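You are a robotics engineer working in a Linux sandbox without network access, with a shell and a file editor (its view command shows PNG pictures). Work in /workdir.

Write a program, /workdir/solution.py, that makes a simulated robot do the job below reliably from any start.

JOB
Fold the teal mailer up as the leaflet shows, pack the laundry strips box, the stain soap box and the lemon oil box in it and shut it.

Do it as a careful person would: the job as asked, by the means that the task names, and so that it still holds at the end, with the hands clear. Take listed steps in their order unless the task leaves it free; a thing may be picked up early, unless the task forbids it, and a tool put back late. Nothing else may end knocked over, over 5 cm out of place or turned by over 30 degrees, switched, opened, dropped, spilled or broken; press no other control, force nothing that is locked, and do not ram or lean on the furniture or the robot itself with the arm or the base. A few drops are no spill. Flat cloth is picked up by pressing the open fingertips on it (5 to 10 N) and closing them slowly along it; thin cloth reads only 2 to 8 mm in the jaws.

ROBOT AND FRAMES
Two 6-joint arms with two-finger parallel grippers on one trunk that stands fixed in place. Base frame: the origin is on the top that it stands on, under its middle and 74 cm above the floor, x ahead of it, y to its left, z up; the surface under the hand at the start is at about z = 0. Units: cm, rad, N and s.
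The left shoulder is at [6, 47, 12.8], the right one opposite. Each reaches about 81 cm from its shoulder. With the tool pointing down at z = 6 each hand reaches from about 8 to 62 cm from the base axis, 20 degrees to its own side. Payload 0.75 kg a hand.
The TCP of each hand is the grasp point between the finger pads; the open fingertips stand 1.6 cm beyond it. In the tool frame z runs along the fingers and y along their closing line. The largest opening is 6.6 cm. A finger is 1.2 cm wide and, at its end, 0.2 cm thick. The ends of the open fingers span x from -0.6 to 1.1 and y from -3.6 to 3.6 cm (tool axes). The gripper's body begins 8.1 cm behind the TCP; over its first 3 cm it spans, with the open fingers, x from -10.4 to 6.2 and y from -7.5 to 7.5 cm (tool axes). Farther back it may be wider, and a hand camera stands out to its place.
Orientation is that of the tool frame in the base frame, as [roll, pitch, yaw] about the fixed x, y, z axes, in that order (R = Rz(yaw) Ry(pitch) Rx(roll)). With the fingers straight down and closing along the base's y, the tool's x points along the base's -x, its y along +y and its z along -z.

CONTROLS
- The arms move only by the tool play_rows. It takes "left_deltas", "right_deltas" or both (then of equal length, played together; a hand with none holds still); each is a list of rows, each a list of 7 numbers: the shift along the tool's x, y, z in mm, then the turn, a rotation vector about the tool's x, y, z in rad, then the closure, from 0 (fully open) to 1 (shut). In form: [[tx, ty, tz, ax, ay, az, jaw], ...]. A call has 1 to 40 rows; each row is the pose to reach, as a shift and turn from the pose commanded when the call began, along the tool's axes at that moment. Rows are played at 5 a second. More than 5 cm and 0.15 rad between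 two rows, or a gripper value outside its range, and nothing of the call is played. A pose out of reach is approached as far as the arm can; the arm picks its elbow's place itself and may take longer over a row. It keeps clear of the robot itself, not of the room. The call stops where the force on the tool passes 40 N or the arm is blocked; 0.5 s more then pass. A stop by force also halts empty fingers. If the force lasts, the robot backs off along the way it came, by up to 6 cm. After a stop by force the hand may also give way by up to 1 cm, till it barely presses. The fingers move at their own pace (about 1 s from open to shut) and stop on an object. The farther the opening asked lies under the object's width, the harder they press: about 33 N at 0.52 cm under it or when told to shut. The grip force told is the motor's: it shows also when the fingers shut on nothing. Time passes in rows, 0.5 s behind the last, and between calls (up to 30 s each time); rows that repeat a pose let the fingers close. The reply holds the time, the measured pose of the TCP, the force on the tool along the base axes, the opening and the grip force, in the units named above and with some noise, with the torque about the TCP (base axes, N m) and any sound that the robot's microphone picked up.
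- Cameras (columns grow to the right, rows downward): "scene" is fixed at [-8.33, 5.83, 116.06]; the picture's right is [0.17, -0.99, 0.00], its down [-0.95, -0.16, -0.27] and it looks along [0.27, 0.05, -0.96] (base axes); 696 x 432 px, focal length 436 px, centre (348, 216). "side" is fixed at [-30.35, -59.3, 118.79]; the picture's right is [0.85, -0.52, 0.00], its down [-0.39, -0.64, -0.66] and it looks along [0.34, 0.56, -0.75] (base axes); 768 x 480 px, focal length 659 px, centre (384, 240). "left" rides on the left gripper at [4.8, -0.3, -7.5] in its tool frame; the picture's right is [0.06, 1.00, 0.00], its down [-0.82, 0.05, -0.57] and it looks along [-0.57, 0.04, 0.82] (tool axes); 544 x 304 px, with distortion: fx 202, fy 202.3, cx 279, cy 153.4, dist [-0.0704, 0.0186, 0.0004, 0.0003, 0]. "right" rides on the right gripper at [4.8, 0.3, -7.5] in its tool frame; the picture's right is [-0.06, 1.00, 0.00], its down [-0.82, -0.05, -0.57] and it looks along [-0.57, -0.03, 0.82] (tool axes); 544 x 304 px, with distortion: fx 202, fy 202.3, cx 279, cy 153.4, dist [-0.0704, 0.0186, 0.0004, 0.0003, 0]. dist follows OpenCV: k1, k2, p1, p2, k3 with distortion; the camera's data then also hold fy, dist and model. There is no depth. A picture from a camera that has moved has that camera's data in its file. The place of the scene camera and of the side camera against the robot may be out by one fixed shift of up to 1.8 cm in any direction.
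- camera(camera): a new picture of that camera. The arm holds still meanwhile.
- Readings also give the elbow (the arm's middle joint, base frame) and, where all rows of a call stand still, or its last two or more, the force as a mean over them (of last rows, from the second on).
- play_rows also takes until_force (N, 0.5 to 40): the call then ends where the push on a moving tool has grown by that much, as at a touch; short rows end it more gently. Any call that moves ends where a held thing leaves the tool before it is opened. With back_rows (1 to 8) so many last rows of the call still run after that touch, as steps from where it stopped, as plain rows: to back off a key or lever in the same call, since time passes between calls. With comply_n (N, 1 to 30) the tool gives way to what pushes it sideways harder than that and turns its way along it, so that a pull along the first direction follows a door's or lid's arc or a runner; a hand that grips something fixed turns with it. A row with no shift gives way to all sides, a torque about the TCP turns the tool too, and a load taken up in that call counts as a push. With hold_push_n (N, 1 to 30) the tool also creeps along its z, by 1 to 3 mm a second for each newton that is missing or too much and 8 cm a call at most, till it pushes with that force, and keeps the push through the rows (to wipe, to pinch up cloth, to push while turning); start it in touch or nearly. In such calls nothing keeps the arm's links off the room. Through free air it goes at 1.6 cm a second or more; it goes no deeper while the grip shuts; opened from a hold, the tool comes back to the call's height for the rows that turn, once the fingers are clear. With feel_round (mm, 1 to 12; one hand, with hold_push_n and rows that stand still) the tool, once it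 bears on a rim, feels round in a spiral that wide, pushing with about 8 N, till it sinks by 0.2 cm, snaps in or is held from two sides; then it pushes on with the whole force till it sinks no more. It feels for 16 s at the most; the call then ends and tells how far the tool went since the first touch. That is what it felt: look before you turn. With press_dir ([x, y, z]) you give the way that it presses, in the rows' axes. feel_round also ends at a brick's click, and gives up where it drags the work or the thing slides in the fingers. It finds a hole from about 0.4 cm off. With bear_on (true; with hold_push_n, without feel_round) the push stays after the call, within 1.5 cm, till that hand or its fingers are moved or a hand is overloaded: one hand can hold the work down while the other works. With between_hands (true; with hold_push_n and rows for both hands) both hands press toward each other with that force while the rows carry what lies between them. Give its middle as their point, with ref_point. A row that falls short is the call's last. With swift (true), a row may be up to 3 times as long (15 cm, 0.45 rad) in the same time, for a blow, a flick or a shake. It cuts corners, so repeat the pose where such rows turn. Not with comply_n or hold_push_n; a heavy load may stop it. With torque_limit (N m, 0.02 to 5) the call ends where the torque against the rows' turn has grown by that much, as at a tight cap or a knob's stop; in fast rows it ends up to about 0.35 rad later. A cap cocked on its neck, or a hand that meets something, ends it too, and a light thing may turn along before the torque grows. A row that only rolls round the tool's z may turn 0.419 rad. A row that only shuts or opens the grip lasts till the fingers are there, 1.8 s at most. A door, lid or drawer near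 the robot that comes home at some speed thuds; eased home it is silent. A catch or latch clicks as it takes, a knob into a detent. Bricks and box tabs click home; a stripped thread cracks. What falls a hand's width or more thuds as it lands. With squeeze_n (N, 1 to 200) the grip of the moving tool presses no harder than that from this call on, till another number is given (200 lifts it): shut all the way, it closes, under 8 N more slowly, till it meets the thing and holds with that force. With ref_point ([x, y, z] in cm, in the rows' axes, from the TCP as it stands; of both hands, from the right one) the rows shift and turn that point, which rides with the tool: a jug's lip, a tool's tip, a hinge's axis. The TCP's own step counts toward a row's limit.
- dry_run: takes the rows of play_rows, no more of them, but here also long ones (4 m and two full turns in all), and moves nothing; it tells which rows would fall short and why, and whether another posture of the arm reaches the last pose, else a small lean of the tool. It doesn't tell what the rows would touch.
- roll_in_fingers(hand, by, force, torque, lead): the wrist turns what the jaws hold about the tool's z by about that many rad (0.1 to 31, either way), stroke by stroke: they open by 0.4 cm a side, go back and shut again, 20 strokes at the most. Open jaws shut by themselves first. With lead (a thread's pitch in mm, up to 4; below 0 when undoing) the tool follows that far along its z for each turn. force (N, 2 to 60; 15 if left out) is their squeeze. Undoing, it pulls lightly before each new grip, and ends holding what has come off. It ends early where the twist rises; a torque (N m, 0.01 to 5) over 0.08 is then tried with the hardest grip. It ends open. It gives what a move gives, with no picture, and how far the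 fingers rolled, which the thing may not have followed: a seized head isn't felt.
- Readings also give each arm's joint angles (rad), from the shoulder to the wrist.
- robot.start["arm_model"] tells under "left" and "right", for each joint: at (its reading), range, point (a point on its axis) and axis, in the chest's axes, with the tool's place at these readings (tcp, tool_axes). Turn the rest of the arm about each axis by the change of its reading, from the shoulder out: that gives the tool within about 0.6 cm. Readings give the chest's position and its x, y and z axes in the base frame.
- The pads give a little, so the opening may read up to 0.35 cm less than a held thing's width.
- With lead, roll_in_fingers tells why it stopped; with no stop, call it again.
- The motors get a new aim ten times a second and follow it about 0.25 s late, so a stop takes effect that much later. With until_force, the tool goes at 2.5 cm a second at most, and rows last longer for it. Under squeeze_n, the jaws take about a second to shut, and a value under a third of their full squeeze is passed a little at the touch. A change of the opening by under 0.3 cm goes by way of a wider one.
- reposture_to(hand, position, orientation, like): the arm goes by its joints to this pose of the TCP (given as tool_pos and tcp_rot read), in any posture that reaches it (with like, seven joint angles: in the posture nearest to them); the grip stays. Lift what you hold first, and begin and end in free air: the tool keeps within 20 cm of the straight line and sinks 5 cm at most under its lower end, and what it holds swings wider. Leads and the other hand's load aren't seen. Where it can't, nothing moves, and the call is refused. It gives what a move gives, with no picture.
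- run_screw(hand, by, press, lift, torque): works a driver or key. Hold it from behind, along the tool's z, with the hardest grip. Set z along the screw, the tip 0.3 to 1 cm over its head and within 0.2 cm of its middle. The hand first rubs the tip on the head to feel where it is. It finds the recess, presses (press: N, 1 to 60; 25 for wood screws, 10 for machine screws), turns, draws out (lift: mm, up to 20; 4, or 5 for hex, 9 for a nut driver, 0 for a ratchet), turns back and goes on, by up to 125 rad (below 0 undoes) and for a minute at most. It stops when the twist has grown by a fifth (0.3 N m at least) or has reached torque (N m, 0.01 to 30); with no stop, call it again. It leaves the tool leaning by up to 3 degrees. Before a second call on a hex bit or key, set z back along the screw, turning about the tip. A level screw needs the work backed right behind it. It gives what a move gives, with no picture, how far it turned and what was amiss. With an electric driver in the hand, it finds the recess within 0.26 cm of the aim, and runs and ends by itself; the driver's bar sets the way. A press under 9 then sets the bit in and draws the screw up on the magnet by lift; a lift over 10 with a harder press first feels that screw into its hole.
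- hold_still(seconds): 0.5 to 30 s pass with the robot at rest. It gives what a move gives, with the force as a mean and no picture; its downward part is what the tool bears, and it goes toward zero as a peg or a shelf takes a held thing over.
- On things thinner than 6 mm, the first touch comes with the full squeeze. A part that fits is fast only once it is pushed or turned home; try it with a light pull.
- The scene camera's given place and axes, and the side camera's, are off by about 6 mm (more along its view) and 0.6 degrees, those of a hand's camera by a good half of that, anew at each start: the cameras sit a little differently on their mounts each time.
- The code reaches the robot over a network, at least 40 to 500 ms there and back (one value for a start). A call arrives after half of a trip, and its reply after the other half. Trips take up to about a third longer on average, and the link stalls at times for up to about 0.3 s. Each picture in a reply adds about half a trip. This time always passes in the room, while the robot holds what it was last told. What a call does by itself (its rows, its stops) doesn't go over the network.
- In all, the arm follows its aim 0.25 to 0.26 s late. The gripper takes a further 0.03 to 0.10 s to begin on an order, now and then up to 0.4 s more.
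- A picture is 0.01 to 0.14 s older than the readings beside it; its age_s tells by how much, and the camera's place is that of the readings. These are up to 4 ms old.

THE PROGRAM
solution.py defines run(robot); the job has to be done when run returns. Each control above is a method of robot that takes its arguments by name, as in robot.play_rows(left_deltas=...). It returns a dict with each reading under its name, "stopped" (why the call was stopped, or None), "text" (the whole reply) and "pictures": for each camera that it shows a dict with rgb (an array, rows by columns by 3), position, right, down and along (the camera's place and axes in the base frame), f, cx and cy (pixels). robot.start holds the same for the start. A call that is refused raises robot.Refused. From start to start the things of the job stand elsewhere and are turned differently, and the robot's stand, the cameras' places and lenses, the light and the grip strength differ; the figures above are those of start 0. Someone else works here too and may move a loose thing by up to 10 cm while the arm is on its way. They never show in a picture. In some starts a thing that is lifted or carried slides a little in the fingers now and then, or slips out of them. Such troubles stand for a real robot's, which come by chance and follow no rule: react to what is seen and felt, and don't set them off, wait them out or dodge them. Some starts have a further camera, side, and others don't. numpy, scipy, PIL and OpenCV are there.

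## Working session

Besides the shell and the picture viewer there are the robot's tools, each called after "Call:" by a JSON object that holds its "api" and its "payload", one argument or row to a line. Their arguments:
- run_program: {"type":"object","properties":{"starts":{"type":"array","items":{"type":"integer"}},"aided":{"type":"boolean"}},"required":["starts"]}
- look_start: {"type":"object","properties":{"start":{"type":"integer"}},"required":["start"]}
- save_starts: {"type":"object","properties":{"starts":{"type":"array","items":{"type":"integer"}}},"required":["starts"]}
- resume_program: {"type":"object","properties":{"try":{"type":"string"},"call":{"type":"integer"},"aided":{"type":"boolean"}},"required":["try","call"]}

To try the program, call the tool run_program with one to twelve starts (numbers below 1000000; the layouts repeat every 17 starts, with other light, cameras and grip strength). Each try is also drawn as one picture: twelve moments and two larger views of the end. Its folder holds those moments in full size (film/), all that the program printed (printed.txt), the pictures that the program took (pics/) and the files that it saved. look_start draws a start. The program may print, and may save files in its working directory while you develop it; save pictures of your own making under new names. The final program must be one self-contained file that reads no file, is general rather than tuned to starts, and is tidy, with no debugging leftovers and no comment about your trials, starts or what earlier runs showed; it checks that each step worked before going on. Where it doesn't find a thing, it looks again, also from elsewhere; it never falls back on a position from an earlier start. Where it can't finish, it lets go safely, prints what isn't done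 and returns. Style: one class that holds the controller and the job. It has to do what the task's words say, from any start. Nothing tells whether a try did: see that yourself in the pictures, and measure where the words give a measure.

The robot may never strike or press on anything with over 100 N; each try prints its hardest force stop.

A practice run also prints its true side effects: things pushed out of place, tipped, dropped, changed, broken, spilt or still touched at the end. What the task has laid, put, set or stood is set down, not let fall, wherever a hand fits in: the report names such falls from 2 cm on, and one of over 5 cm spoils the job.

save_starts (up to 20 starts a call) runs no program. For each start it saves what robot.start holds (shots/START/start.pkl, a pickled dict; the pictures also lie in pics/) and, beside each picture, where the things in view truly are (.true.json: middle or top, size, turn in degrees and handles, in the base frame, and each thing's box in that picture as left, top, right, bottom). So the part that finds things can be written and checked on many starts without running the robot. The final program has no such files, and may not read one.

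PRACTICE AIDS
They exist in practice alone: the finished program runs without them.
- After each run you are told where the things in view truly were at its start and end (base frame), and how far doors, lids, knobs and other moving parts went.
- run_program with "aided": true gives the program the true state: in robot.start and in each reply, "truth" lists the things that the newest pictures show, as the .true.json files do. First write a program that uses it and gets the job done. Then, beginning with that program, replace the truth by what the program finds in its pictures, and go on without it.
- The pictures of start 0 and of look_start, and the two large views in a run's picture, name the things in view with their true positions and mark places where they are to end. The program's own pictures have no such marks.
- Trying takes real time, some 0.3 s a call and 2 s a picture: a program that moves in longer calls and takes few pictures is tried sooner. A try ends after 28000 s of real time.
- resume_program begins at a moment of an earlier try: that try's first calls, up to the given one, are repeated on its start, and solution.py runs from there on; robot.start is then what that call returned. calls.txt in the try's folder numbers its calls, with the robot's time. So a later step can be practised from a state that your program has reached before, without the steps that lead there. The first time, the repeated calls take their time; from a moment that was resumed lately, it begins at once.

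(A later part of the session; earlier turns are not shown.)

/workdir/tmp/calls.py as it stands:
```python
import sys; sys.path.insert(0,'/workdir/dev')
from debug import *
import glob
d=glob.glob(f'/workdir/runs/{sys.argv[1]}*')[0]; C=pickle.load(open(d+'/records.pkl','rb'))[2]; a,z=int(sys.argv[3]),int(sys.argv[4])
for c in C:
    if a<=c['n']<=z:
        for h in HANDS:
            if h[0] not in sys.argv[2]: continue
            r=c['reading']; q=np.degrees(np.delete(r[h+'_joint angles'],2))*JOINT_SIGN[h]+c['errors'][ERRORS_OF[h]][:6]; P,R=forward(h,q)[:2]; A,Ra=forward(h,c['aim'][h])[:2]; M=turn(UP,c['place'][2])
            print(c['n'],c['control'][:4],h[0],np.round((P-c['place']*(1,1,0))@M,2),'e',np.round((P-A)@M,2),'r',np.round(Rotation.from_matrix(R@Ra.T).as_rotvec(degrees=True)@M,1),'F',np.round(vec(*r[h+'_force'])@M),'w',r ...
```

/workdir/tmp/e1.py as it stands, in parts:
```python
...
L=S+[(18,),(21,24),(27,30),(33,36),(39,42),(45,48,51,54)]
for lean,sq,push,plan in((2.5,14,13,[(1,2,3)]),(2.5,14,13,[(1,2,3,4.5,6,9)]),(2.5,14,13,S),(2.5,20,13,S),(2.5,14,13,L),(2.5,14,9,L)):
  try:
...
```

```bash
cd /workdir; grep -v "plan\|glance" runs/063_start3/log.txt | cut -c1-150
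```

```text
73 look 25.9,26.0,-101 off 0.6,0.2,-1 
77 -- 2.5 14 13
81 down F 0.0 v 0.52 tip [-10.67   0.09] err [-0.07 -0.04] lean 2.4 f [-4. -3. 18.] w 6.55 g 0.1
82 shut F 0.0 v 0.42 tip [-10.43   0.09] err [ 0.17 -0.04] lean 2.7 f [-3. -2. 19.] w 5.94 g 13.1
83 a3 F 2.8 v 0.42 tip [-10.51   0.27] err [ 0.09 -0.06] lean -0.2 f [-5. -1. 12.] w 5.96 g 12.8
92 look 26.0,26.0,-101 off 0.6,0.2,-1 
96 -- 2.5 14 13
100 down F 0.0 v 0.58 tip [-10.66   0.09] err [-0.06 -0.02] lean 2.5 f [-1. -2. 20.] w 6.57 g 0.1
101 shut F 0.0 v 0.38 tip [-10.54   0.09] err [ 0.06 -0.01] lean 2.8 f [-3. -1. 20.] w 5.89 g 12.6
102 a9 F 8.8 v 0.38 tip [-10.51   0.72] err [0.05 0.02] lean -6.2 f [-6. -5. 16.] w 5.89 g 12.9
111 look 26.1,25.9,-101 off 0.5,0.2,-0 
115 -- 2.5 14 13
119 down F 0.0 v 0.53 tip [-10.61   0.06] err [-0.01 -0.02] lean 2.6 f [-1.  1. 24.] w 6.6 g 0.1
120 shut F 0.0 v 0.34 tip [-10.62   0.06] err [-0.02 -0.01] lean 2.8 f [-2. -2. 24.] w 6.04 g 12.4
121 a1.5 F 1.4 v 0.34 tip [-10.62   0.16] err [-0.02 -0.02] lean 1.3 f [-7. -5. 19.] w 6.03 g 11.8
122 a3 F 3.0 v 0.34 tip [-10.54   0.32] err [0.06 0.05] lean -0.2 f [-4. -4. 16.] w 6.03 g 13.4
123 a6 F 6.2 v 0.34 tip [-10.55   0.55] err [0.04 0.08] lean -3.4 f [-4. -4. 17.] w 6.03 g 12.9
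124 a9 F 9.0 v 0.34 tip [-10.55   0.71] err [0.02 0.05] lean -6.4 f [-6. -4. 18.] w 6.0 g 13.5
125 a12 F 11.8 v 0.34 tip [-10.51   0.91] err [0.02 0.07] lean -9.2 f [-7. -5. 19.] w 6.0 g 12.9
126 a15 F -0.0 v 0.12 tip [-10.43   0.84] err [ 0.06 -0.19] lean -12.7 f [-2. -0.  6.] w 4.96 g 0.0
135 look 25.6,26.0,-101 off 0.6,0.1,-1 
139 -- 2.5 20 13
143 down F 0.0 v 0.56 tip [-10.68   0.1 ] err [-0.08 -0.03] lean 2.5 f [-1. -3. 20.] w 6.5 g 0.0
144 shut F 0.0 v 0.56 tip [-10.49   0.06] err [ 0.11 -0.07] lean 2.8 f [-2. -2. 19.] w 5.78 g 15.7
145 a1.5 F 1.6 v 0.56 tip [-10.53   0.21] err [ 0.07 -0.02] lean 1.3 f [-4. -1. 13.] w 5.69 g 13.8
146 a3 F 3.2 v 0.56 tip [-10.51   0.34] err [0.09 0.01] lean -0.3 f [-5. -3. 13.] w 5.69 g 13.4
147 a6 F 6.1 v 0.56 tip [-10.51   0.53] err [0.07 0.  ] lean -3.2 f [-4. -2. 13.] w 5.69 g 13.5
148 a9 F 0.0 v 0.56 tip [-10.59   0.55] err [-0.04 -0.18] lean -6.5 f [-1.  0.  7.] w 5.16 g 0.5
157 look 25.5,26.0,-101 off 0.6,0.1,-0 
161 -- 2.5 14 13
165 down F 0.0 v 0.56 tip [-10.71   0.06] err [-0.11 -0.02] lean 2.6 f [-4. -2. 26.] w 6.61 g 0.1
166   STOP play_rows stopped in row 1 (left hand): the force on the tool passed its limit at 40 N (the readings are from after the  []
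166 stopped in row 1 (left hand): the force on the tool passed its limit at 40 N (the readings are from after the stop); the commanded pose is now the
175 look 25.9,25.8,-101 off 0.5,0.1,-1 
179 -- 2.5 14 9
183 down F 0.0 v 0.51 tip [-10.74   0.12] err [-0.14  0.01] lean 2.5 f [ 1. -2. 13.] w 6.53 g 0.1
184 shut F 0.0 v 0.41 tip [-10.55   0.12] err [0.05 0.01] lean 2.7 f [ 1. -0. 11.] w 5.78 g 12.1
185 a1.5 F 1.8 v 0.41 tip [-10.63   0.21] err [-0.03 -0.  ] lean 1.0 f [-5. -3. 10.] w 5.64 g 13.2
186 a3 F 3.1 v 0.41 tip [-10.72   0.29] err [-0.12 -0.02] lean -0.5 f [-5. -4. 15.] w 5.59 g 12.1
187 a6 F 6.0 v 0.41 tip [-10.63   0.53] err [-0.05  0.02] lean -3.4 f [-4. -4. 14.] w 5.59 g 11.6
188 a9 F 0.0 v 0.41 tip [-10.7    0.55] err [-0.15 -0.16] lean -6.6 f [-3. -3.  5.] w 5.12 g 0.0
197 look 25.8,25.8,-101 off 0.6,0.2,-1 
197 cpu 9
```

```bash
cd /workdir; grep -n "== 1\|== 2" runs/059_start2/log.txt; python tmp/calls.py 059_start2 lr 98 122 | cut -c1-150 | head -40; sed -n 55,65p dev/ops.py
```

```text
13:98 == 1 lift the front wall off the table  cpu 12
17:117 == 2 raise the back wall  cpu 14
99 repo l [  2.96 -10.51   9.27] e [-0.04  0.09 -0.03] r [ 0.1  0.1 -0.5] F [0. 0. 1.] w 6.6 g 0.0  
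99 repo r [14.08  3.85 19.18] e [-0.13  0.18 -0.02] r [0.3 0.  0.1] F [ 5.  0. -2.] w 6.62 g 0.1  
103 play l [  2.96 -10.62   1.06] e [-0.04 -0.02 -0.04] r [-0.1  0.2  0.2] F [1. 0. 1.] w 6.6 g 0.0  
103 play r [14.08  3.84 19.18] e [-0.13  0.18 -0.02] r [0.3 0.  0.1] F [ 3. -1. -1.] w 6.62 g 0.1  
104 play l [  3.05 -10.53   0.19] e [0.05 0.07 0.04] r [-0.   0.2  0.1] F [-1.  1.  8.] w 6.6 g 0.1  
104 play r [14.08  3.84 19.18] e [-0.13  0.18 -0.02] r [0.3 0.  0.1] F [ 2.  1. -1.] w 6.62 g 0.0  
105 play l [  3.   -10.62   0.15] e [ 0.   -0.02 -0.15] r [-0.1  0.3  0.1] F [4. 2. 3.] w 6.59 g 0.1  
105 play r [14.04  3.84 19.26] e [-0.17  0.18  0.05] r [0.3 0.2 0.1] F [ 3. -1. -0.] w 6.62 g 0.1  
106 play l [  3.05 -10.61   0.18] e [ 0.05 -0.01  0.03] r [ 0.1 -0.2  0. ] F [-1.  2. 24.] w 6.59 g 0.0  
106 play r [14.04  3.84 19.26] e [-0.17  0.18  0.05] r [0.3 0.2 0.1] F [ 3. -1. -1.] w 6.62 g 0.1  
107 play l [  3.09 -10.91   0.2 ] e [ 0.09 -0.31  0.05] r [ 0.1 -0.1 -0.5] F [-2. -4. 25.] w 5.85 g 13.2  
107 play r [14.07  3.84 19.13] e [-0.14  0.18 -0.07] r [ 0.3 -0.1  0.1] F [ 2.  0. -1.] w 6.62 g 0.1  
108 play l [ 3.12 -9.22  3.55] e [ 0.12 -0.17  0.35] r [-0.1 -0.5 -0.2] F [-6. -5. 25.] w 5.86 g 11.5  
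108 play r [14.03  3.84 19.21] e [-0.18  0.18  0.  ] r [0.3 0.  0.1] F [ 2.  0. -1.] w 6.62 g 0.0  
109 play l [  3.03 -10.14   2.23] e [ 0.03 -0.05  0.1 ] r [ 0.  -0.3 -0.1] F [ 2.  2. -1.] w 5.01 g 0.0  
109 play r [14.02  3.84 19.1 ] e [-0.19  0.18 -0.11] r [ 0.3 -0.1  0.1] F [ 2. -0.  0.] w 6.62 g 0.0  
110 play l [  3.03 -10.03   2.21] e [0.03 0.06 0.07] r [ 0.4 -0.2 -0.1] F [ 3.  2. -2.] w 6.59 g 0.1  
110 play r [14.02  3.84 19.1 ] e [-0.19  0.18 -0.11] r [ 0.3 -0.1  0.1] F [ 1.  0. -0.] w 6.62 g 0.0  
111 repo l [  2.95 -10.02   2.21] e [-0.08  0.01 -0.  ] r [0.1 0.1 0.1] F [ 3.  2. -2.] w 6.59 g 0.0  
111 repo r [14.02  3.84 19.1 ] e [-0.19  0.18 -0.11] r [ 0.3 -0.1  0.1] F [ 1. -0.  0.] w 6.62 g 0.1  
112 play l [ 2.81 -6.36  9.82] e [-0.19  0.02 -0.01] r [-0.1 -0.1 -0.3] F [ 1.  1. -3.] w 6.59 g 0.0  
112 play r [14.02  3.84 19.1 ] e [-0.19  0.18 -0.11] r [ 0.3 -0.1  0.1] F [ 2.  1. -0.] w 6.62 g 0.0  
113 repo l [-18.73   2.46  24.7 ] e [-0.01 -0.    0.03] r [-0.2 -0.2 -0.2] F [ 0. -1. -2.] w 6.59 g 0.0  
113 repo r [14.02  3.84 19.1 ] e [-0.19  0.18 -0.11] r [ 0.3 -0.1  0.1] F [ 1. -0.  0.] w 6.62 g 0.1  
114 repo l [-18.73   2.48  24.72] e [-0.01  0.02  0.06] r [-0.1 -0.2 -0.2] F [ 0.  1. -2.] w 6.59 g 0.1  
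114 repo r [13.58  7.38 19.26] e [-0.05  0.19 -0.05] r [-0.1 -0.1 -0.3] F [ 6. -1. -2.] w 6.62 g 0.0  
118 repo l [-18.89   2.78  24.91] e [-0.    0.03  0.24] r [ 0.1 -0.2 -0.2] F [ 0. -0. -2.] w 6.59 g 0.1  
118 repo r [22.86  4.71 20.64] e [-0.07 -0.01 -0.09] r [-0.1  0.1 -0.1] F [-5.  2.  1.] w 6.62 g 0.1  
119 repo l [-18.89   2.78  24.91] e [-0.    0.03  0.24] r [ 0.1 -0.2 -0.2] F [-0.  1. -1.] w 6.59 g 0.1  
119 repo r [10.06 23.02  9.95] e [ 0.06  0.02 -0.01] r [-0.1 -0.2  0. ] F [ 5. -2. -1.] w 6.62 g 0.0  
120 play l [-18.9    2.81  24.96] e [-0.01  0.07  0.3 ] r [ 0.2 -0.2 -0.2] F [ 0.  1. -0.] w 6.59 g 0.0  
120 play r [ 9.94 23.11  9.84] e [-0.06  0.11 -0.12] r [ 0.  -0.3  0.1] F [ 4. -3.  0.] w 0.0 g 25.7  
121 repo l [  2.55 -16.65   9.32] e [ 0.05  0.01 -0.06] r [ 0.1 -0.1 -0.4] F [ 1. -1.  1.] w 6.59 g 0.0  
121 repo r [ 9.93 23.11  9.9 ] e [-0.07  0.11 -0.06] r [ 0.  -0.3  0.1] F [ 5. -1. -1.] w 0.0 g 25.8  
122 play l [  2.52 -16.65   9.26] e [ 0.02  0.01 -0.11] r [ 0.1 -0.  -0.5] F [1. 1. 1.] w 3.2 g 0.0  
122 play r [ 9.91 23.12  9.94] e [-0.09  0.12 -0.02] r [ 0.1 -0.2  0.1] F [ 4. -2. -0.] w 0.0 g 25.6  
def edge(b,h,H,d,Lp,slant=0,t0=2.6,top=55,cl=1.3,f=12):
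    """H hinge point (u,v), d outward"""
    M=b.M; H=b.W(*H,0.15); d=M@A(*d,0); ax=np.cross(d,UP)
    z=rv(d*rad(slant))@-UP; R=min((frame(z,s*d) for s in(1,-1)),key=lambda R:abs(ik(h,H,R)[5])); R=rv(-ax*rad(t0))@R
    P=H+d*(Lp+0.3-3.3); P[2]=0.6*abs(np.sin(rad(slant)))+0.3
    b.go(h,P+5*UP,R,6.6); b.to(h,P+0.8*UP); b.to(h,P,F=A(0,0,-f),step=0.3); b.ts(h,'down')
    dz=b.now(h)[0][2]-P[2]; P=P-d*0.4
    b.path(h,[(P,R,6.6-cl)]*3,F=A(0,0,-f)); b.log('grip',b.last[h+'_gripper_force'])
    b.path(h,[(H+rv(ax*rad(a))@(P-H),rv(ax*rad(a))@R) for a in np.arange(3,top+.1,3)],F=A(0,0,-f)); g=b.last[h+'_gripper_force']; b.ts(h,f'top {g}')
    b.path(h,[(H+rv(ax*rad(a))@(P-H)+UP*dz,rv(ax*rad(a))@R) for a in np.arange(top,top-28,-4)]); b.to(h,w=6.6)
    b.by(h,-b.aim[h][1][:,2]*3+UP*4); b.look('rel',(h,)); return g>2
```

```bash
cd /workdir; ls dev tmp | tr '\n' ' '; echo; ls runs | tr '\n' ' '; ls runs/003_start0 runs/004_start0 2>/dev/null | head -30
```

```text
dev: __pycache__ cfg.json ctl.py debug.py exp.py fake.py job.py lib.py mkf.py nav.py old1.py ops.py plan.py replay.py sham.py stub.py view.py vis.py  tmp: a.png b.png c.png cal.pkl cal.py cal2.py cal3.py calls.py e1.py ed.py f.py f2.pkl fake.pkl flex.py g.py geo.py lay.py log.txt m0.png m1.png m2.png outline.py p.py p1.py pick.py q.py ref.npz room.py s1.py sham0 sham1 sham10 sham11 sham12 sham13 sham14 sham15 sham16 sham2 sham3 sham4 sham5 sham6 sham7 sham8 sham9 shamsum.py sheet.py sv.py sv2.py t.py t1.py t_box.py t_start.py tips.py tr.py v.png v.py v1.png why.py 
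002_start0 003_start5 004_start5 005_start2 006_start2 007_start2 008_start2 009_start2 010_start2 011_start2 012_start2 013_start2 014_start2 015_start2 016_start2 017_start2 018_start2 019_start2 020_start2 021_start2 022_start2 023_start2 024_start2 025_start2 026_start2 027_start2 028_start2 029_start2 030_start2 031_start2 032_start2 033_start2 034_start2 035_start2 036_start2 037_start2 038_start2 039_start2 040_start2 041_start2 042_start2 043_start2 044_start2 045_start2 046_start2 047_start2 048_start2 049_start2 050_start2 051_start2 052_start2 053_start1 053_start2 053_start3 054_start2 054_start3 055_start2 056_start2 057_start2 058_start2 059_start1 059_start2 059_start3 060_start3 061_start2 062_start3 063_start3 
```

```bash
cd /workdir; for r in 003_start5 004_start5 005_start2 006_start2 007_start2 008_start2 009_start2 010_start2; do echo "## $r: $(ls runs/$r | tr '\n' ' ' | cut -c1-120)"; cat runs/$r/printed.txt runs/$r/log.txt 2>/dev/null | cut -c1-130 | head -14; done
```

```text
## 003_start5: calls.txt film.png log.txt printed.txt shots.pkl solution.py state.pkl 
solution.py:6: UserWarning: Gimbal lock detected. Setting third angle to zero since it is not possible to uniquely determine all a
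  try: exp.go(b)
1 start M ([9.7, 28.1, 0.2], -90.0, 0) Ri=0 Rt=0 Ro=0 B=-0 Lid=-0 Tk=-0 eRB=0 eLB=0 wR=0 wL=0
2  l p [19.86 28.04  8.01] err [ 0.16 -0.06  0.01] rerr [ 0.61 -0.11  0.03] F [ 1.5 -1.7 -0.7] w 6.59
3 above M ([9.7, 28.1, 0.2], -90.0, 0) Rt=0 Ro=0 Lo=0 F=0 B=-0 Lid=-0 Tk=-0 eRB=0 eLB=0 wR=0 wL=0
4 3 l p [19.91 27.96  3.41] err [ 0.21 -0.14  0.41] rerr [-0.38 -0.57 -0.21] F [ 0.7 -0.3  1.9] w 6.59
5 2.2 l p [19.97 27.92  2.6 ] err [ 0.27 -0.18  0.4 ] rerr [-0.38 -0.57 -0.21] F [0. 0. 2.] w 6.59
6 1.8 l p [19.96 27.94  2.12] err [ 0.26 -0.16  0.32] rerr [-0.38 -0.51 -0.21] F [-0.3 -0.4  0.3] w 6.59
7 1.4 l p [19.96 27.94  1.91] err [ 0.26 -0.16  0.51] rerr [-0.38 -0.57 -0.09] F [-1.4  1.4 12.6] w 6.59
8 1.0 l p [19.97 27.94  1.89] err [ 0.27 -0.16  0.89] rerr [-0.38 -0.57 -0.09] F [-4.5  6.6 34. ] w 6.59
  STOPPED 9 play_rows stopped in row 1 (left hand): the force on the tool passed its limit at 57 N (the readings are from after th
9 0.6 l p [19.97 27.95  1.93] err [0. 0. 0.] rerr [0. 0. 0.] F [-0.5  0.2  3. ] w 6.59
  STOPPED 10 play_rows stopped in row 1 (left hand): the force on the tool passed its limit at 47 N (the readings are from after t
10 0.2 l p [19.96 27.94  1.93] err [0. 0. 0.] rerr [0. 0. 0.] F [-0.5  0.9  3.3] w 6.59
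## 004_start5: calls.txt film.png log.txt printed.txt shots.pkl solution.py state.pkl 
Traceback (most recent call last):
  File "solution.py", line 6, in run
    try: exp.go(b)
         ~~~~~~^^^
  File "/workdir/dev/exp.py", line 3, in go
    b.goto('left',A(35,3,22),frame([0,-0.3,-1],[1,0,0])); b.st('left')
    ~~~~~~^^^^^^^^^^^^^^^^^^^^^^^^^^^^^^^^^^^^^^^^^^^^^^
  File "/workdir/dev/lib.py", line 42, in goto
    r=s.call('reposture_to',hand=h,position=[float(x) for x in p],orientation=[float(x) for x in Rot.from_matrix(R).as_euler('xyz'
  File "/workdir/dev/lib.py", line 31, in call
    r=getattr(s.r,name)(**k); s.n+=1; s.note(r)
## 005_start2: calls.txt film.png log.txt printed.txt shots.pkl solution.py state.pkl 
3  l p [18.59 17.17  2.6 ] err [ 0.32 -0.26  0.6 ] rerr [-0.75 -0.57  0.05] F [-0.3 -0.6  2.2] w 6.61
time_s: 6.7
left_tool_pos: [18.64, 17.11, 1.86]
left_tcp_rot: [-3.129, 0.016, 2.768]
left_force: [-2.2, 2.8, 14.3]
left_mean force: [-0.67, 0.64, 5.75]
left_wrist_torque: [-0.17, 0.2, -0.09]
left_grip_width: 6.54
left_gripper_force: 0.0
left_joint angles: [1.173, 0.126, 0.0, 2.173, -0.003, 0.822, 0.801]
left_elbow: [9.66, 38.02, 41.86]
right_tool_pos: [29.96, -24.8, 24.8]
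right_tcp_rot: [-3.133, -0.007, 3.14]
right_force: [2.3, 2.8, 1.3]
## 006_start2: calls.txt film.png log.txt printed.txt shots.pkl solution.py state.pkl 
1 s M ([24.2, 15.4, 0.2], -104.0, 0) Ro=0 Lt=0 Lo=-0 F=0 B=-0 Lid=0 Tk=0 eRB=0 eLB=0 wR=0 wL=0
  STOPPED 5 play_rows stopped in row 6 (right hand): the force on the tool changed by as much as was asked; the commanded pose now
5  r p [22.32  8.1   1.96] err [0. 0. 0.] rerr [0. 0. 0.] F [-0.5 -1.   1.2] w 0.0
6  r p [22.33  8.17  1.97] err [0.01 0.07 0.51] rerr [ 0.14 -0.14  0.07] F [0.  0.9 0.7] w 0.0
[ 0.29  0.13  2.3  -0.69  1.27 -2.2 ]
[ 0.29  0.13  2.3  -0.69  1.27  0.94]
7  l p [30.73 41.7  11.44] err [-0.    0.1  -0.56] rerr [ 0.13  0.56 -0.61] F [ 4.1  1.4 -1.7] w 6.61
  STOPPED 11 play_rows stopped in row 8 (left hand): the force on the tool changed by as much as was asked; the commanded pose now
11  l p [30.56 39.97  3.08] err [0. 0. 0.] rerr [0. 0. 0.] F [0.1 0.7 3.6] w 6.55
[-26.65   0.21  -0.46]
12 down M ([24.2, 15.6, 0.2], -105.0, 0) Ri=0 Rt=0 Ro=0 Li=0 Lt=0 Lo=-0 F=0 B=0 eRF=0 eRB=0 eLB=0
14  l p [30.57 39.93  3.08] err [0.13 0.45 0.1 ] rerr [0.08 0.1  0.52] F [1.1 6.  6.1] w 6.59
[-26.61   0.21  -0.46]
15 push M ([24.2, 15.6, 0.2], -105.0, 0) Ri=0 Rt=0 Ro=0 Li=0 Lt=0 Lo=-0 F=0 B=0 eRF=0 eRB=0 eLB=0
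## 007_start2: calls.txt film.png log.txt printed.txt shots.pkl solution.py state.pkl 
1 s M ([24.2, 15.4, 0.2], -104.0, 0) Ro=0 Lt=0 Lo=-0 F=0 B=-0 Lid=0 Tk=0 eRB=0 eLB=0 wR=0 wL=0
5  r p [22.6   9.1   1.93] err [0. 0. 0.] rerr [ 0.48 -0.23 -0.04] F [-0.7 -2.4 13.3] w 0.0
['time_s: 19.2', "right joints allow a turn about the tool's z of: [3.142, -2.967]"]
  STOPPED 11 play_rows stopped in row 8 (left hand): the force on the tool changed by as much as was asked; the commanded pose now
12  l p [30.3  38.97  3.09] err [0.53 1.23 0.05] rerr [ 0.67 -0.16  2.23] F [ 3.  13.2  7.4] w 6.58
[-25.66   0.15  -0.43]
13 push M ([24.3, 15.7, 0.2], -105.0, 0) Ri=0 Rt=0 Ro=0 Li=0 Lt=-0 Lo=-0 F=0 B=0 eRF=0 eRB=0 eLB=0
14  l p [30.06 38.52  5.39] err [ 0.37  1.08 -0.25] rerr [ 0.66 -0.45  2.29] F [ 3.5 10.3 -0.2] w 6.58
[-25.17   0.04   1.87]
15 lift10 M ([24.2, 15.6, 0.2], -104.0, 0) Ri=0 Rt=0 Ro=0 Li=10 Lt=9 Lo=-0 F=0 B=0 eRF=0 eRB=0 eLB=0
16  l p [29.75 37.26  7.76] err [ 0.24  0.55 -0.17] rerr [ 0.28 -0.07  1.49] F [ 3.8  5.2 -0.4] w 6.58
[-23.84   0.05   4.23]
17 lift20 M ([24.2, 15.6, 0.2], -104.0, 0) Ri=0 Rt=0 Ro=0 Li=26 Lt=15 Lo=-0 F=0 B=0 eRF=0 eRB=0 eLB=0
18  l p [29.16 35.93  9.65] err [-0.08  0.31 -0.39] rerr [0.23 0.47 0.69] F [ 2.   2.9 -0.8] w 6.58
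## 008_start2: calls.txt film.png log.txt printed.txt shots.pkl solution.py state.pkl 
1 s M ([24.2, 15.4, 0.2], -104.0, 0) Ro=0 Lt=0 Lo=-0 F=0 B=-0 Lid=0 Tk=0 eRB=0 eLB=0 wR=0 wL=0
5  r p [26.01  6.11  1.94] err [0. 0. 0.] rerr [ 0.73 -0.28  0.07] F [-1.8 -3.1 13.6] w 0.0
  STOPPED 9 play_rows stopped in row 6 (left hand): the force on the tool changed by as much as was asked; the commanded pose now 
[ -4.94 -15.09  -0.29]
10  l p [12.01 23.7   1.06] err [-0.09  0.13  0.14] rerr [-0.1   0.08  0.  ] F [-2.8 -2.4  0.6] w 0.01
[ -5.11 -12.92  -0.25]
11 push M ([25.7, 16.0, 0.2], -111.0, 0) Ri=0 Rt=0 Ro=0 Lo=0 F=0 B=0 Lid=-0 eRF=0 eLF=0 eRB=0 wR=0
12  l p [12.83 24.06  2.74] err [ 0.14  0.64 -0.27] rerr [ 0.74 -0.13 -0.29] F [ 0.2  0.2 -2.5] w 0.01
[ -5.67 -12.21   1.43]
13 lift15 M ([25.8, 16.0, 0.2], -112.0, 0) Ri=0 Rt=0 Ro=0 Lo=0 F=0 B=0 Lid=-0 eRF=0 eLF=0 eRB=0 wR=0
14  l p [13.37 23.86  4.09] err [ 0.1   0.58 -0.37] rerr [ 0.79 -0.14 -0.29] F [ 0.5  1.3 -2.4] w 0.01
[ -5.61 -11.64   2.78]
15 lift30 M ([25.8, 16.0, 0.2], -112.0, 0) Ri=0 Rt=0 Ro=0 Lo=0 F=0 B=0 Lid=-0 eRF=0 eLF=0 eRB=0 wR=0
16  l p [14.31 23.61  5.37] err [ 0.12  0.56 -0.33] rerr [ 0.79 -0.14 -0.17] F [-0.4  0.4 -2.8] w 0.01
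## 009_start2: calls.txt film.png log.txt printed.txt shots.pkl solution.py state.pkl 
1 s M ([24.2, 15.4, 0.2], -104.0, 0) Ro=0 Lt=0 Lo=-0 F=0 B=-0 Lid=0 Tk=0 eRB=0 eLB=0 wR=0 wL=0
5 left M ([24.2, 15.4, 0.2], -104.0, 0) Ro=0 Li=0 Lt=0 Lo=-0 F=0 B=-0 Lid=0 eRF=0 eLF=0 eRB=0 eLB=0
9 left M ([24.2, 15.4, 0.2], -104.0, 0) Ri=0 Rt=0 Ro=0 Lt=0 Lo=-0 F=0 B=-0 eRF=0 eLF=0 eRB=0 eLB=0
13 left M ([24.2, 15.4, 0.2], -104.0, 0) Li=0 Lt=0 Lo=-0 F=0 B=-0 Lid=0 Tk=0 eLF=0 eLB=0 wL=0
17 left M ([24.2, 15.4, 0.2], -104.0, 0) Ri=0 Rt=0 Ro=0 Lt=0 Lo=-0 F=0 B=-0 eRF=0 eLF=0 eRB=0 eLB=0
21 left M ([24.2, 15.4, 0.2], -104.0, 0) Ro=0 Li=0 Lt=0 Lo=-0 F=0 B=-0 eRF=0 eLF=0 eLB=0 wL=0
25 left M ([24.2, 15.4, 0.2], -104.0, 0) Rt=0 Ro=0 Lt=0 Lo=-0 F=0 B=-0 Lid=0 eRF=0 eLF=0 eRB=0 eLB=0
29 left M ([24.2, 15.4, 0.2], -104.0, 0) Ro=0 Li=0 Lt=0 Lo=-0 F=0 B=-0 Lid=0 eRF=0 eLF=0 eLB=0 wL=0
33 left M ([24.2, 15.4, 0.2], -104.0, 0) Rt=0 Ro=0 Lt=0 Lo=-0 F=0 B=-0 Lid=0 eRF=0 eLF=0 eRB=0 eLB=0
37 left M ([24.2, 15.4, 0.2], -104.0, 0) Rt=0 Ro=0 Lt=0 Lo=-0 B=-0 Lid=0 Tk=0 eRB=0 eLB=0 wR=0 wL=0
41 left M ([24.2, 15.4, 0.2], -104.0, 0) Ri=0 Rt=0 Ro=0 Lt=0 Lo=-0 F=0 B=-0 eRF=0 eLF=0 eRB=0
45 left M ([24.2, 15.4, 0.2], -104.0, 0) Ro=0 Li=0 Lt=0 Lo=-0 F=0 B=-0 eRF=0 eLF=0 eRB=0 eLB=0
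49 left M ([24.2, 15.4, 0.2], -104.0, 0) Ro=0 Li=0 Lt=0 Lo=-0 F=0 B=-0 Lid=0 eLF=0 eRB=0 eLB=0 wL=0
53 left M ([24.2, 15.4, 0.2], -104.0, 0) Ri=0 Rt=0 Ro=0 Lo=-0 F=0 B=-0 eRF=0 eLF=0 eRB=0 eLB=0
## 010_start2: calls.txt film.png log.txt printed.txt servo.pkl shots.pkl solution.py state.pkl 
```

```bash
cd /workdir; for r in 007_start2 008_start2; do echo "## $r"; cat runs/$r/printed.txt runs/$r/log.txt 2>/dev/null | cut -c1-110 | sed -n 7,50p; done; for r in 011 012 013 014; do echo "## $r"; cat runs/${r}_start2/log.txt | cut -c1-110 | head -12; done
```

```text
## 007_start2
13 push M ([24.3, 15.7, 0.2], -105.0, 0) Ri=0 Rt=0 Ro=0 Li=0 Lt=-0 Lo=-0 F=0 B=0 eRF=0 eRB=0 eLB=0
14  l p [30.06 38.52  5.39] err [ 0.37  1.08 -0.25] rerr [ 0.66 -0.45  2.29] F [ 3.5 10.3 -0.2] w 6.58
[-25.17   0.04   1.87]
15 lift10 M ([24.2, 15.6, 0.2], -104.0, 0) Ri=0 Rt=0 Ro=0 Li=10 Lt=9 Lo=-0 F=0 B=0 eRF=0 eRB=0 eLB=0
16  l p [29.75 37.26  7.76] err [ 0.24  0.55 -0.17] rerr [ 0.28 -0.07  1.49] F [ 3.8  5.2 -0.4] w 6.58
[-23.84   0.05   4.23]
17 lift20 M ([24.2, 15.6, 0.2], -104.0, 0) Ri=0 Rt=0 Ro=0 Li=26 Lt=15 Lo=-0 F=0 B=0 eRF=0 eRB=0 eLB=0
18  l p [29.16 35.93  9.65] err [-0.08  0.31 -0.39] rerr [0.23 0.47 0.69] F [ 2.   2.9 -0.8] w 6.58
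[-22.4   -0.21   6.12]
20 lift30 M ([24.1, 15.6, 0.2], -104.0, 0) Ri=0 Rt=0 Ro=0 Li=38 Lt=14 Lo=4 F=0 B=0 eRF=0 eRB=0 eLB=0
21  l p [28.28 33.36 12.25] err [-0.4  -0.02 -0.46] rerr [0.38 1.03 0.11] F [ 0.7  0.  -2.9] w 6.58
[-19.69  -0.47   8.72]
22 lift45 M ([24.1, 15.6, 0.2], -104.0, 0) Ri=0 Rt=0 Ro=0 Li=13 Lt=-2 Lo=0 F=0 B=0 eRF=0 eRB=0 eLB=0
23  l p [27.51 30.63 14.21] err [-0.48  0.04 -0.46] rerr [ 0.45  1.3  -0.17] F [ 0.4  0.8 -1.2] w 6.58
[-16.86  -0.57  10.68]
25 lift60 M ([24.1, 15.6, 0.2], -104.0, 0) Ri=0 Rt=-0 Ro=0 Li=13 Lt=-2 Lo=0 F=0 B=0 eRF=0 eRB=0 eLB=0
29 rel M ([24.1, 15.6, 0.2], -104.0, 0) Ri=0 Rt=-0 Ro=0 Li=13 Lt=-2 Lo=0 F=0 B=0 eRF=0 eRB=0 wR=0
31 rel10 M ([24.1, 15.7, 0.2], -104.0, 0) Ri=-0 Rt=-0 Ro=0 Li=13 Lt=-2 Lo=0 F=0 B=0 eRF=0 eRB=0 wR=0
31  r p [22.57  9.04  1.94] err [-0.03 -0.06  0.01] rerr [ 0.37 -0.2   0.02] F [-0.3 -3.1 11.3] w 0.0
## 008_start2
11 push M ([25.7, 16.0, 0.2], -111.0, 0) Ri=0 Rt=0 Ro=0 Lo=0 F=0 B=0 Lid=-0 eRF=0 eLF=0 eRB=0 wR=0
12  l p [12.83 24.06  2.74] err [ 0.14  0.64 -0.27] rerr [ 0.74 -0.13 -0.29] F [ 0.2  0.2 -2.5] w 0.01
[ -5.67 -12.21   1.43]
13 lift15 M ([25.8, 16.0, 0.2], -112.0, 0) Ri=0 Rt=0 Ro=0 Lo=0 F=0 B=0 Lid=-0 eRF=0 eLF=0 eRB=0 wR=0
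14  l p [13.37 23.86  4.09] err [ 0.1   0.58 -0.37] rerr [ 0.79 -0.14 -0.29] F [ 0.5  1.3 -2.4] w 0.01
[ -5.61 -11.64   2.78]
15 lift30 M ([25.8, 16.0, 0.2], -112.0, 0) Ri=0 Rt=0 Ro=0 Lo=0 F=0 B=0 Lid=-0 eRF=0 eLF=0 eRB=0 wR=0
16  l p [14.31 23.61  5.37] err [ 0.12  0.56 -0.33] rerr [ 0.79 -0.14 -0.17] F [-0.4  0.4 -2.8] w 0.01
[ -5.6  -10.67   4.06]
17 lift45 M ([25.8, 16.0, 0.2], -112.0, 0) Ri=0 Rt=0 Ro=0 Lo=0 F=0 B=0 Lid=-0 eRF=0 eLF=0 eRB=0 wR=0
18  l p [15.45 23.3   6.34] err [ 0.05  0.55 -0.32] rerr [ 0.82 -0.03 -0.06] F [-0.8  0.1 -1.9] w 0.01
[-5.57 -9.49  5.02]
19 lift60 M ([25.8, 16.0, 0.2], -112.0, 0) Ri=0 Rt=0 Ro=0 Lo=0 F=0 B=0 Lid=-0 eRF=0 eLF=0 eRB=0 wR=0
20  l p [16.85 23.09  6.91] err [ 0.05  0.69 -0.35] rerr [ 1.22 -0.07 -0.11] F [-0.6 -0.1 -1.7] w 0.01
[-5.72 -8.08  5.59]
21 lift75 M ([25.8, 16.0, 0.2], -112.0, 0) Ri=0 Rt=-0 Ro=0 Lt=0 Lo=0 F=0 B=0 eRF=0 eLF=0 eRB=0 wR=0
22  l p [18.17 22.69  7.29] err [-0.14  0.67 -0.17] rerr [0.61 0.32 0.12] F [-0.4  3.1  0. ] w 0.01
[-5.64 -6.71  5.97]
23 lift90 M ([25.8, 16.0, 0.2], -112.0, 0) Ri=0 Rt=-0 Ro=0 Lt=0 Lo=0 F=0 B=0 eRF=0 eLF=0 eRB=0 wR=0
25 rel90 M ([25.8, 16.0, 0.2], -112.0, 0) Ri=0 Rt=-0 Ro=0 Lo=0 F=0 B=0 Lid=-0 eRF=0 eLF=0 eRB=0 wR=0
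27 at105 M ([25.8, 16.0, 0.2], -112.0, 0) Ri=-0 Rt=-0 Ro=0 Lt=0 Lo=0 F=0 B=0 eRF=0 eLF=0 eRB=0 wR=0
29 rel105 M ([25.8, 16.0, 0.2], -112.0, 0) Ri=-0 Rt=-0 Ro=0 Lo=-0 F=0 B=0 Lid=-0 eRF=0 eLF=0 eRB=0 wR=0
31 at120 M ([25.8, 16.0, 0.2], -112.0, 0) Ri=-0 Rt=-0 Ro=0 Lt=0 Lo=-0 F=0 B=0 eRF=0 eLF=0 eRB=0 wR=0
33 rel120 M ([25.8, 16.0, 0.2], -112.0, 0) Ri=-0 Rt=-0 Ro=0 Lo=-0 F=0 B=0 Lid=-0 eRF=0 eLF=0 eRB=0 wR=0
35 at135 M ([25.8, 16.0, 0.2], -112.0, 0) Ri=-0 Rt=-0 Ro=0 Lt=0 Lo=-0 F=0 B=0 eRF=0 eLF=0 eRB=0 wR=0
37 rel135 M ([25.8, 16.0, 0.2], -112.0, 0) Ri=-0 Rt=-0 Ro=0 Lo=-0 F=0 B=0 Lid=-0 eRF=0 eLF=-0 eRB=0 wR=0
39 at150 M ([25.8, 16.0, 0.2], -112.0, 0) Ri=-0 Rt=-0 Ro=0 Lt=-0 Lo=-0 F=0 B=0 eRF=0 eLF=-0 eRB=0 eLB=0
41 rel150 M ([25.8, 16.0, 0.2], -112.0, 0) Ri=-0 Rt=-0 Ro=0 Lo=-0 F=0 B=0 Lid=-0 eRF=0 eLF=-0 eRB=0 wR=0
## 011
1 start M ([24.2, 15.4, 0.2], -104.0, 0) Ro=0 Lt=0 Lo=-0 F=0 B=-0 Lid=0 Tk=0 eRB=0 eLB=0 wR=0 wL=0
Traceback (most recent call last):
  File "solution.py", line 6, in run
    try: exp.go(b)
         ~~~~~~^^^
  File "/workdir/dev/exp.py", line 7, in go
    P=W(0,3,0.3); R=b.ori(Rr,P,(-0.25,-0.55,-1),y=(1,0,0));
                    ~~~~~^^^^^^^^^^^^^^^^^^^^^^^^^^^^^^^^^
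  File "/workdir/dev/ctl.py", line 61, in ori
    if best is None: raise ValueError(f'{h} cannot reach {P}')
                     ^^^^^^^^^^^^^^^^^^^^^^^^^^^^^^^^^^^^^^^^^
ValueError: right cannot reach [27.08 14.64  0.3 ]
## 012
1 start M ([24.2, 15.4, 0.2], -104.0, 0) Ro=0 Lt=0 Lo=-0 F=0 B=-0 Lid=0 Tk=0 eRB=0 eLB=0 wR=0 wL=0
5 above r uvz [1.52 2.74 1.27] err [ 0.02 -0.26 -0.03] r [-0.2 -0.1  0.6] F [-1. -0.  2.] w 0.0
6 hold r uvz [1.46 2.79 0.68] err [-0.04 -0.21  0.38] r [-0.5  0.2  0.1] F [ 6. -0. 18.] w 0.0
7 above l uvz [  1.78 -13.59   2.76] err [-0.02 -0.05  0.05] r [-0. -0.  0.] F [-2. -1. -0.] w 3.06
8 table l uvz [  1.8  -13.63   1.34] err [ 0.   -0.09  0.13] r [-0.  -0.1 -0.3] F [-2. -3. 10.] w 2.98
10 a M ([24.2, 15.6, 0.2], -105.0, 0) Rt=0 Ro=0 Lo=0 F=0 B=0 Lid=-0 eRF=0 eLF=0 eRB=0 eLB=0 wR=0
  STOPPED 11 play_rows stopped in row 5 (left hand): the force on the tool passed its limit at 40 N (the readi
11 poke l uvz [  2.11 -13.26   1.38] err [0. 0. 0.] r [0. 0. 0.] F [1. 1. 0.] w 2.99
13 b M ([24.3, 15.6, 0.2], -105.0, 0) Rt=0 Ro=0 Lo=0 F=0 B=0 Lid=-0 eRF=0 eLF=0 eRB=0 eLB=0 wR=0
14 10 l uvz [  1.72 -11.58   2.5 ] err [-0.08 -0.13  0.21] r [ 0.1 -0.2 -0. ] F [-0. -0. -5.] w 3.06
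16 10 M ([24.3, 15.6, 0.2], -105.0, 0) Rt=0 Ro=0 Lo=0 F=0 B=0 Lid=-0 eRF=0 eLF=0 eRB=0 eLB=0 wR=0
17 20 l uvz [  1.87 -11.35   3.68] err [ 0.07 -0.18  0.35] r [-0.3 -0.5  0.3] F [-0.  0. -3.] w 3.06
## 013
1 start M ([24.2, 15.4, 0.2], -104.0, 0) Ro=0 Lt=0 Lo=-0 F=0 B=-0 Lid=0 Tk=0 eRB=0 eLB=0 wR=0 wL=0
6 hold r uvz [2.29 4.35 0.74] err [ 0.09 -0.15  0.14] r [-0.6 -0.2  0. ] F [ 8. -0. 17.] w 0.03
7 above l uvz [  2.34 -10.88   1.54] err [ 0.14 -0.04  0.03] r [ 0.1 -0.1 -0.1] F [-0. -1.  2.] w 6.61
8 table l uvz [  2.17 -10.94   0.7 ] err [-0.03 -0.1   0.19] r [-0.1  0.1 -0.3] F [-7. -4. 23.] w 6.61
9 ease l uvz [  2.16 -10.92   0.72] err [-0.04 -0.08  0.01] r [ 0.   0.1 -0.2] F [-0. -1.  0.] w 6.61
10 near l uvz [  2.2 -10.4   0.7] err [ 0.   -0.26 -0.  ] r [-0.1  0.2 -0.9] F [-6. -4.  4.] w 6.61
11 poke l uvz [  2.25 -10.39   0.67] err [ 0.05 -0.85 -0.03] r [-0.6  0.4 -1.7] F [ -7. -10.   7.] w 6.61
13 b M ([24.2, 15.6, 0.2], -105.0, 0) Rt=0 Ro=0 Lo=0 F=-0 B=0 Lid=-0 eRF=0 eLF=0 eRB=0 eLB=0 wR=0
14 10 l uvz [  2.31 -10.21   1.48] err [ 0.11 -0.87 -0.32] r [-0.7  0.5 -0.9] F [-1. -6. -4.] w 6.61
15 10 M ([24.3, 15.6, 0.2], -104.0, 0) Rt=0 Ro=0 Lo=0 F=6 B=0 Lid=-0 eRF=0 eLF=0 eRB=0 eLB=0 wR=0
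16 20 l uvz [  2.34 -10.04   2.58] err [ 0.14 -0.97 -0.28] r [-0.9  0.2 -1. ] F [-0. -6. -5.] w 6.61
17 20 M ([24.4, 15.6, 0.5], -104.0, 3) Rt=0 Ro=0 Lo=0 F=8 B=3 Lid=-0 eRF=0 eLF=0 eRB=0 eLB=0 wR=0
## 014
1 start M ([24.2, 15.4, 0.2], -104.0, 0) Ro=0 Lt=0 Lo=-0 F=0 B=-0 Lid=0 Tk=0 eRB=0 eLB=0 wR=0 wL=0
7 hold r uvz [ 2.31 -4.07  0.79] err [ 0.11 -0.07  0.19] r [-0.6 -0.3 -0.3] F [ 6.  2. 16.] w 0.0
8 above l uvz [  2.34 -12.41   1.38] err [ 0.14 -0.02 -0.11] r [ 0.2  0.1 -0.1] F [1. 1. 2.] w 3.48
9 table l uvz [  2.2  -12.51   0.61] err [ 0.   -0.11  0.11] r [ 0.1  0.2 -0.2] F [-3. -3. 17.] w 3.48
10 ease l uvz [  2.2  -12.5    0.62] err [ 0.   -0.1   0.01] r [ 0.1  0.2 -0.4] F [ 1. -2.  4.] w 3.48
11 poke l uvz [  2.26 -11.93   0.62] err [ 0.06 -0.73  0.01] r [-0.1  0.3 -1.3] F [-7. -8. 10.] w 3.54
13 b M ([24.2, 15.4, 0.2], -104.0, 0) Ri=0 Rt=0 Ro=0 Lt=0 Lo=0 F=0 B=0 eRF=0 eLF=0 eRB=0 eLB=0
14 10 l uvz [  2.32 -11.7    1.6 ] err [ 0.12 -0.61 -0.14] r [-0.3  0.3 -0.4] F [-1. -0. -3.] w 3.49
14  r uvz [ 2.28 -4.06  0.8 ] err [ 0.08 -0.06  0.2 ] r [-0.7 -0.1 -0.1] F [ 3. -0. 16.] w 0.0
15 10 M ([24.2, 15.4, 0.2], -104.0, 0) Ri=0 Rt=0 Ro=0 Lt=0 Lo=0 F=0 B=0 eRF=0 eLF=0 eRB=0 eLB=0
16 20 l uvz [  2.25 -10.78   2.91] err [0.05 0.03 0.08] r [-0.1  0.  -0. ] F [ 1.  1. -3.] w 3.49
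16  r uvz [ 2.28 -4.06  0.8 ] err [ 0.08 -0.06  0.2 ] r [-0.7 -0.1 -0.1] F [ 3.  0. 17.] w 0.0
```

```bash
cd /workdir; python - <<'EOF'
s=open('tmp/e1.py').read()
i=s.index('for lean,sq,push,plan in'); j=s.index('\n',i)
s=s[:i]+'''A=[(1,2,3,4.5,6,9,12,15)]
for lean,sq,push,plan in((2.5,8,13,A),(2.5,10,13,A),(2.0,9,13,A),(3.0,9,13,A),(2.5,6,10,A),(2.5,9,13,[(1,2,3,4.5,6,9,12,15),(18,21,24),(27,30,33),(36,39,42),(45,48,51,54)])):'''+s[j:]
open('tmp/e1.py','w').write(s)
EOF
```

```text
(no output)
```

Call:
{"api": "resume_program", "payload": {
  "try": "059_start3",
  "call": 70,
  "aided": true
}}

```text
start 3: the program ran to its end; ended at 359 s after 131 calls; force stops 0; side effects: none; picture: runs/064_start3/film.png
truly, at the start (base frame, cm): teal mailer middle [6.5, 22.9, 0.2], turned -78.0 degrees; laundry strips box middle [26.9, -7.0, 1.7], turned -23.0 degrees; teal mailer inside top [6.9, 23.0, 0.3], turned -78.0 degrees; stain soap box middle [23.4, -15.4, 1.8], turned -23.0 degrees; lemon oil box middle [20.1, -23.2, 1.8], turned -23.0 degrees; small black board middle [23.5, -15.1, 0.5], turned -23.0 degrees; teal mailer tuck flap middle [35.0, 28.9, 0.2], turned to -0.0 degrees (shut 90.0, open 0.0); teal mailer lid middle [25.8, 27.0, 0.2], turned to -0.0 degrees (shut 90.0, open 0.0); teal mailer left lid wing middle [23.4, 38.6, 0.2], turned to 0.0 degrees (shut 90.0, open 0.0); teal mailer right lid wing middle [28.3, 15.4, 0.2], turned to 0.0 degrees (shut 90.0, open 0.0); teal mailer back wall middle [16.2, 24.9, 0.2], turned to -0.0 degrees (shut 90.0, open 0.0); teal mailer right inner wall middle [10.9, 1.7, 0.2], turned to 0.0 degrees (shut 90.0, open 0.0); teal mailer right back ear middle [18.7, 12.3, 0.2], turned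 to 0.0 degrees (shut 90.0, open 0.0); teal mailer right wall top middle [10.2, 5.5, 0.2], turned to 0.0 degrees (shut 90.0, open 0.0); teal mailer left back ear middle [13.4, 37.5, 0.2], turned to 0.0 degrees (shut 90.0, open 0.0); teal mailer right outer wall middle [9.4, 9.3, 0.2], turned to 0.0 degrees (shut 90.0, open 0.0)
truly, at the end (base frame, cm): teal mailer middle [25.3, 25.5, 0.2], turned -103.0 degrees; laundry strips box middle [27.0, -7.0, 1.7], turned -23.0 degrees; teal mailer inside top [25.7, 25.4, 0.3], turned -103.0 degrees; stain soap box middle [23.4, -15.4, 1.8], turned -23.0 degrees; lemon oil box middle [20.1, -23.2, 1.8], turned -23.0 degrees; teal mailer left outer wall middle [28.5, 39.0, 0.2], turned to 0.0 degrees (shut 90.0, open 0.0); teal mailer left wall top middle [29.4, 42.8, 0.2], turned to 0.0 degrees (shut 90.0, open 0.0); teal mailer left inner wall middle [30.3, 46.5, 0.2], turned to 0.0 degrees (shut 90.0, open 0.0); teal mailer left front ear middle [18.8, 40.3, 0.2], turned to 0.1 degrees (shut 90.0, open 0.0); teal mailer left back ear middle [37.9, 35.7, 0.2], turned to 0.2 degrees (shut 90.0, open 0.0); teal mailer right inner wall middle [20.3, 4.5, 0.2], turned to 0.0 degrees (shut 90.0, open 0.0); teal mailer right wall top middle [21.2, 8.2, 0.2], turned to -0.0 degrees (shut 90.0, open 0.0); teal mailer right back ear middle [31.8, 10.7, 0.2], turned to 0.1 degrees (shut 90.0, open 0.0); teal mailer right outer wall middle [22.1, 12.0, 0.2], turned to 0.0 degrees (shut 90.0, open 0.0); teal mailer front wall middle [15.6, 27.8, 0.2], turned to 0.0 degrees (shut 90.0, open 0.0); teal mailer back wall middle [35.0, 23.2, 0.2], turned to -0.0 degrees (shut 90.0, open 0.0)
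truly, parts that move: teal mailer tuck flap turns from 90 (shut) to 0 (open) degrees: -0 at the start, -0 to -0 on the way, -0 at the end; teal mailer lid turns from 90 (shut) to 0 (open) degrees: -0 at the start, -0 to -0 on the way, -0 at the end; teal mailer left lid wing turns from 90 (shut) to 0 (open) degrees: 0 at the start, 0 to 0 on the way, 0 at the end; teal mailer right lid wing turns from 90 (shut) to 0 (open) degrees: 0 at the start, 0 to 0.2 on the way, 0.1 at the end; teal mailer back wall turns from 90 (shut) to 0 (open) degrees: -0 at the start, -0 to -0 on the way, -0 at the end; teal mailer right inner wall turns from 90 (shut) to 0 (open) degrees: 0 at the start, 0 to 0 on the way, 0 at the end; teal mailer right back ear turns from 90 (shut) to 0 (open) degrees: 0 at the start, 0 to 0.1 on the way, 0.1 at the end; teal mailer right wall top turns from 90 (shut) to 0 (open) degrees: 0 at the start, 0 to 0 on the way, -0 at the end
```

```bash
cd /workdir; grep -v "plan\|glance\|look" runs/064_start3/log.txt | cut -c1-150
```

```text
77 -- 2.5 8 13
81 down F 0.0 v 0.54 tip [-10.63   0.09] err [-0.03 -0.04] lean 2.4 f [-1. -2. 16.] w 6.57 g 0.1
82 shut F 0.0 v 0.44 tip [-10.43   0.09] err [ 0.17 -0.03] lean 2.8 f [-3.  1. 19.] w 6.04 g 6.5
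83 a15 F 0.0 v 0.15 tip [-10.43   0.84] err [ 0.05 -0.25] lean -12.4 f [-2. -0.  4.] w 5.26 g 0.3
96 -- 2.5 10 13
100 down F 0.0 v 0.57 tip [-10.69   0.06] err [-0.09 -0.04] lean 2.6 f [-3. -2. 19.] w 6.6 g 0.0
101 shut F 0.0 v 0.37 tip [-10.61   0.07] err [-0.01 -0.03] lean 2.9 f [-2. -1. 19.] w 5.94 g 8.2
102 a15 F 0.0 v 0.18 tip [-10.44   0.83] err [ 0.05 -0.24] lean -12.7 f [-3. -1.  6.] w 5.03 g 0.0
115 -- 2.0 9 13
119 down F 0.0 v 0.49 tip [-10.59   0.11] err [ 0.01 -0.02] lean 2.2 f [ 1.  1. 14.] w 6.6 g 0.1
120 shut F 0.0 v 0.47 tip [-10.44   0.07] err [ 0.16 -0.06] lean 2.6 f [ 1.  3. 16.] w 6.07 g 7.0
121 a15 F 0.0 v 0.18 tip [-10.36   0.83] err [ 0.12 -0.25] lean -13.1 f [-2.  1.  3.] w 5.01 g 0.6
138    hold l [0.  2.  0.3] [ 0.  0. -1.] w 6.58 F [ 2. -2.  8.]
144    slid [  24.66   26.13 -101.83] -> [  25.93   25.19 -102.23]
148 -- 3.0 9 13
152 down F 0.0 v 0.54 tip [-10.68   0.1 ] err [-0.08 -0.02] lean 3.0 f [-1.  0. 19.] w 6.61 g 0.1
153 shut F 0.0 v 0.25 tip [-10.75   0.09] err [-0.15 -0.03] lean 3.0 f [-1. -2. 22.] w 5.73 g 7.3
154 a15 F 0.0 v 0.15 tip [-10.61   0.85] err [-0.14 -0.27] lean -12.5 f [-1. -0.  2.] w 4.97 g 0.1
167 -- 2.5 6 10
171 down F 0.0 v 0.58 tip [-10.63   0.1 ] err [-0.03 -0.02] lean 2.5 f [-2. -3. 18.] w 6.51 g 0.1
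172 shut F 0.0 v 0.48 tip [-10.39   0.11] err [ 0.21 -0.01] lean 2.9 f [-1.  0. 16.] w 5.93 g 6.5
173 a15 F 0.0 v 0.16 tip [-10.54   0.84] err [-0.06 -0.25] lean -12.7 f [-2. -1.  2.] w 5.16 g 0.4
186 -- 2.5 9 13
190 down F 0.0 v 0.52 tip [-10.71   0.08] err [-0.11 -0.04] lean 2.7 f [-3. -0. 26.] w 6.61 g 0.0
191 shut F 0.0 v 0.32 tip [-10.63   0.08] err [-0.03 -0.04] lean 2.8 f [-4. -3. 25.] w 5.94 g 7.8
192 a15 F 0.0 v 0.10 tip [-10.54   0.85] err [-0.06 -0.24] lean -13.0 f [-1. -0.  4.] w 5.03 g 0.2
201 cpu 11
```

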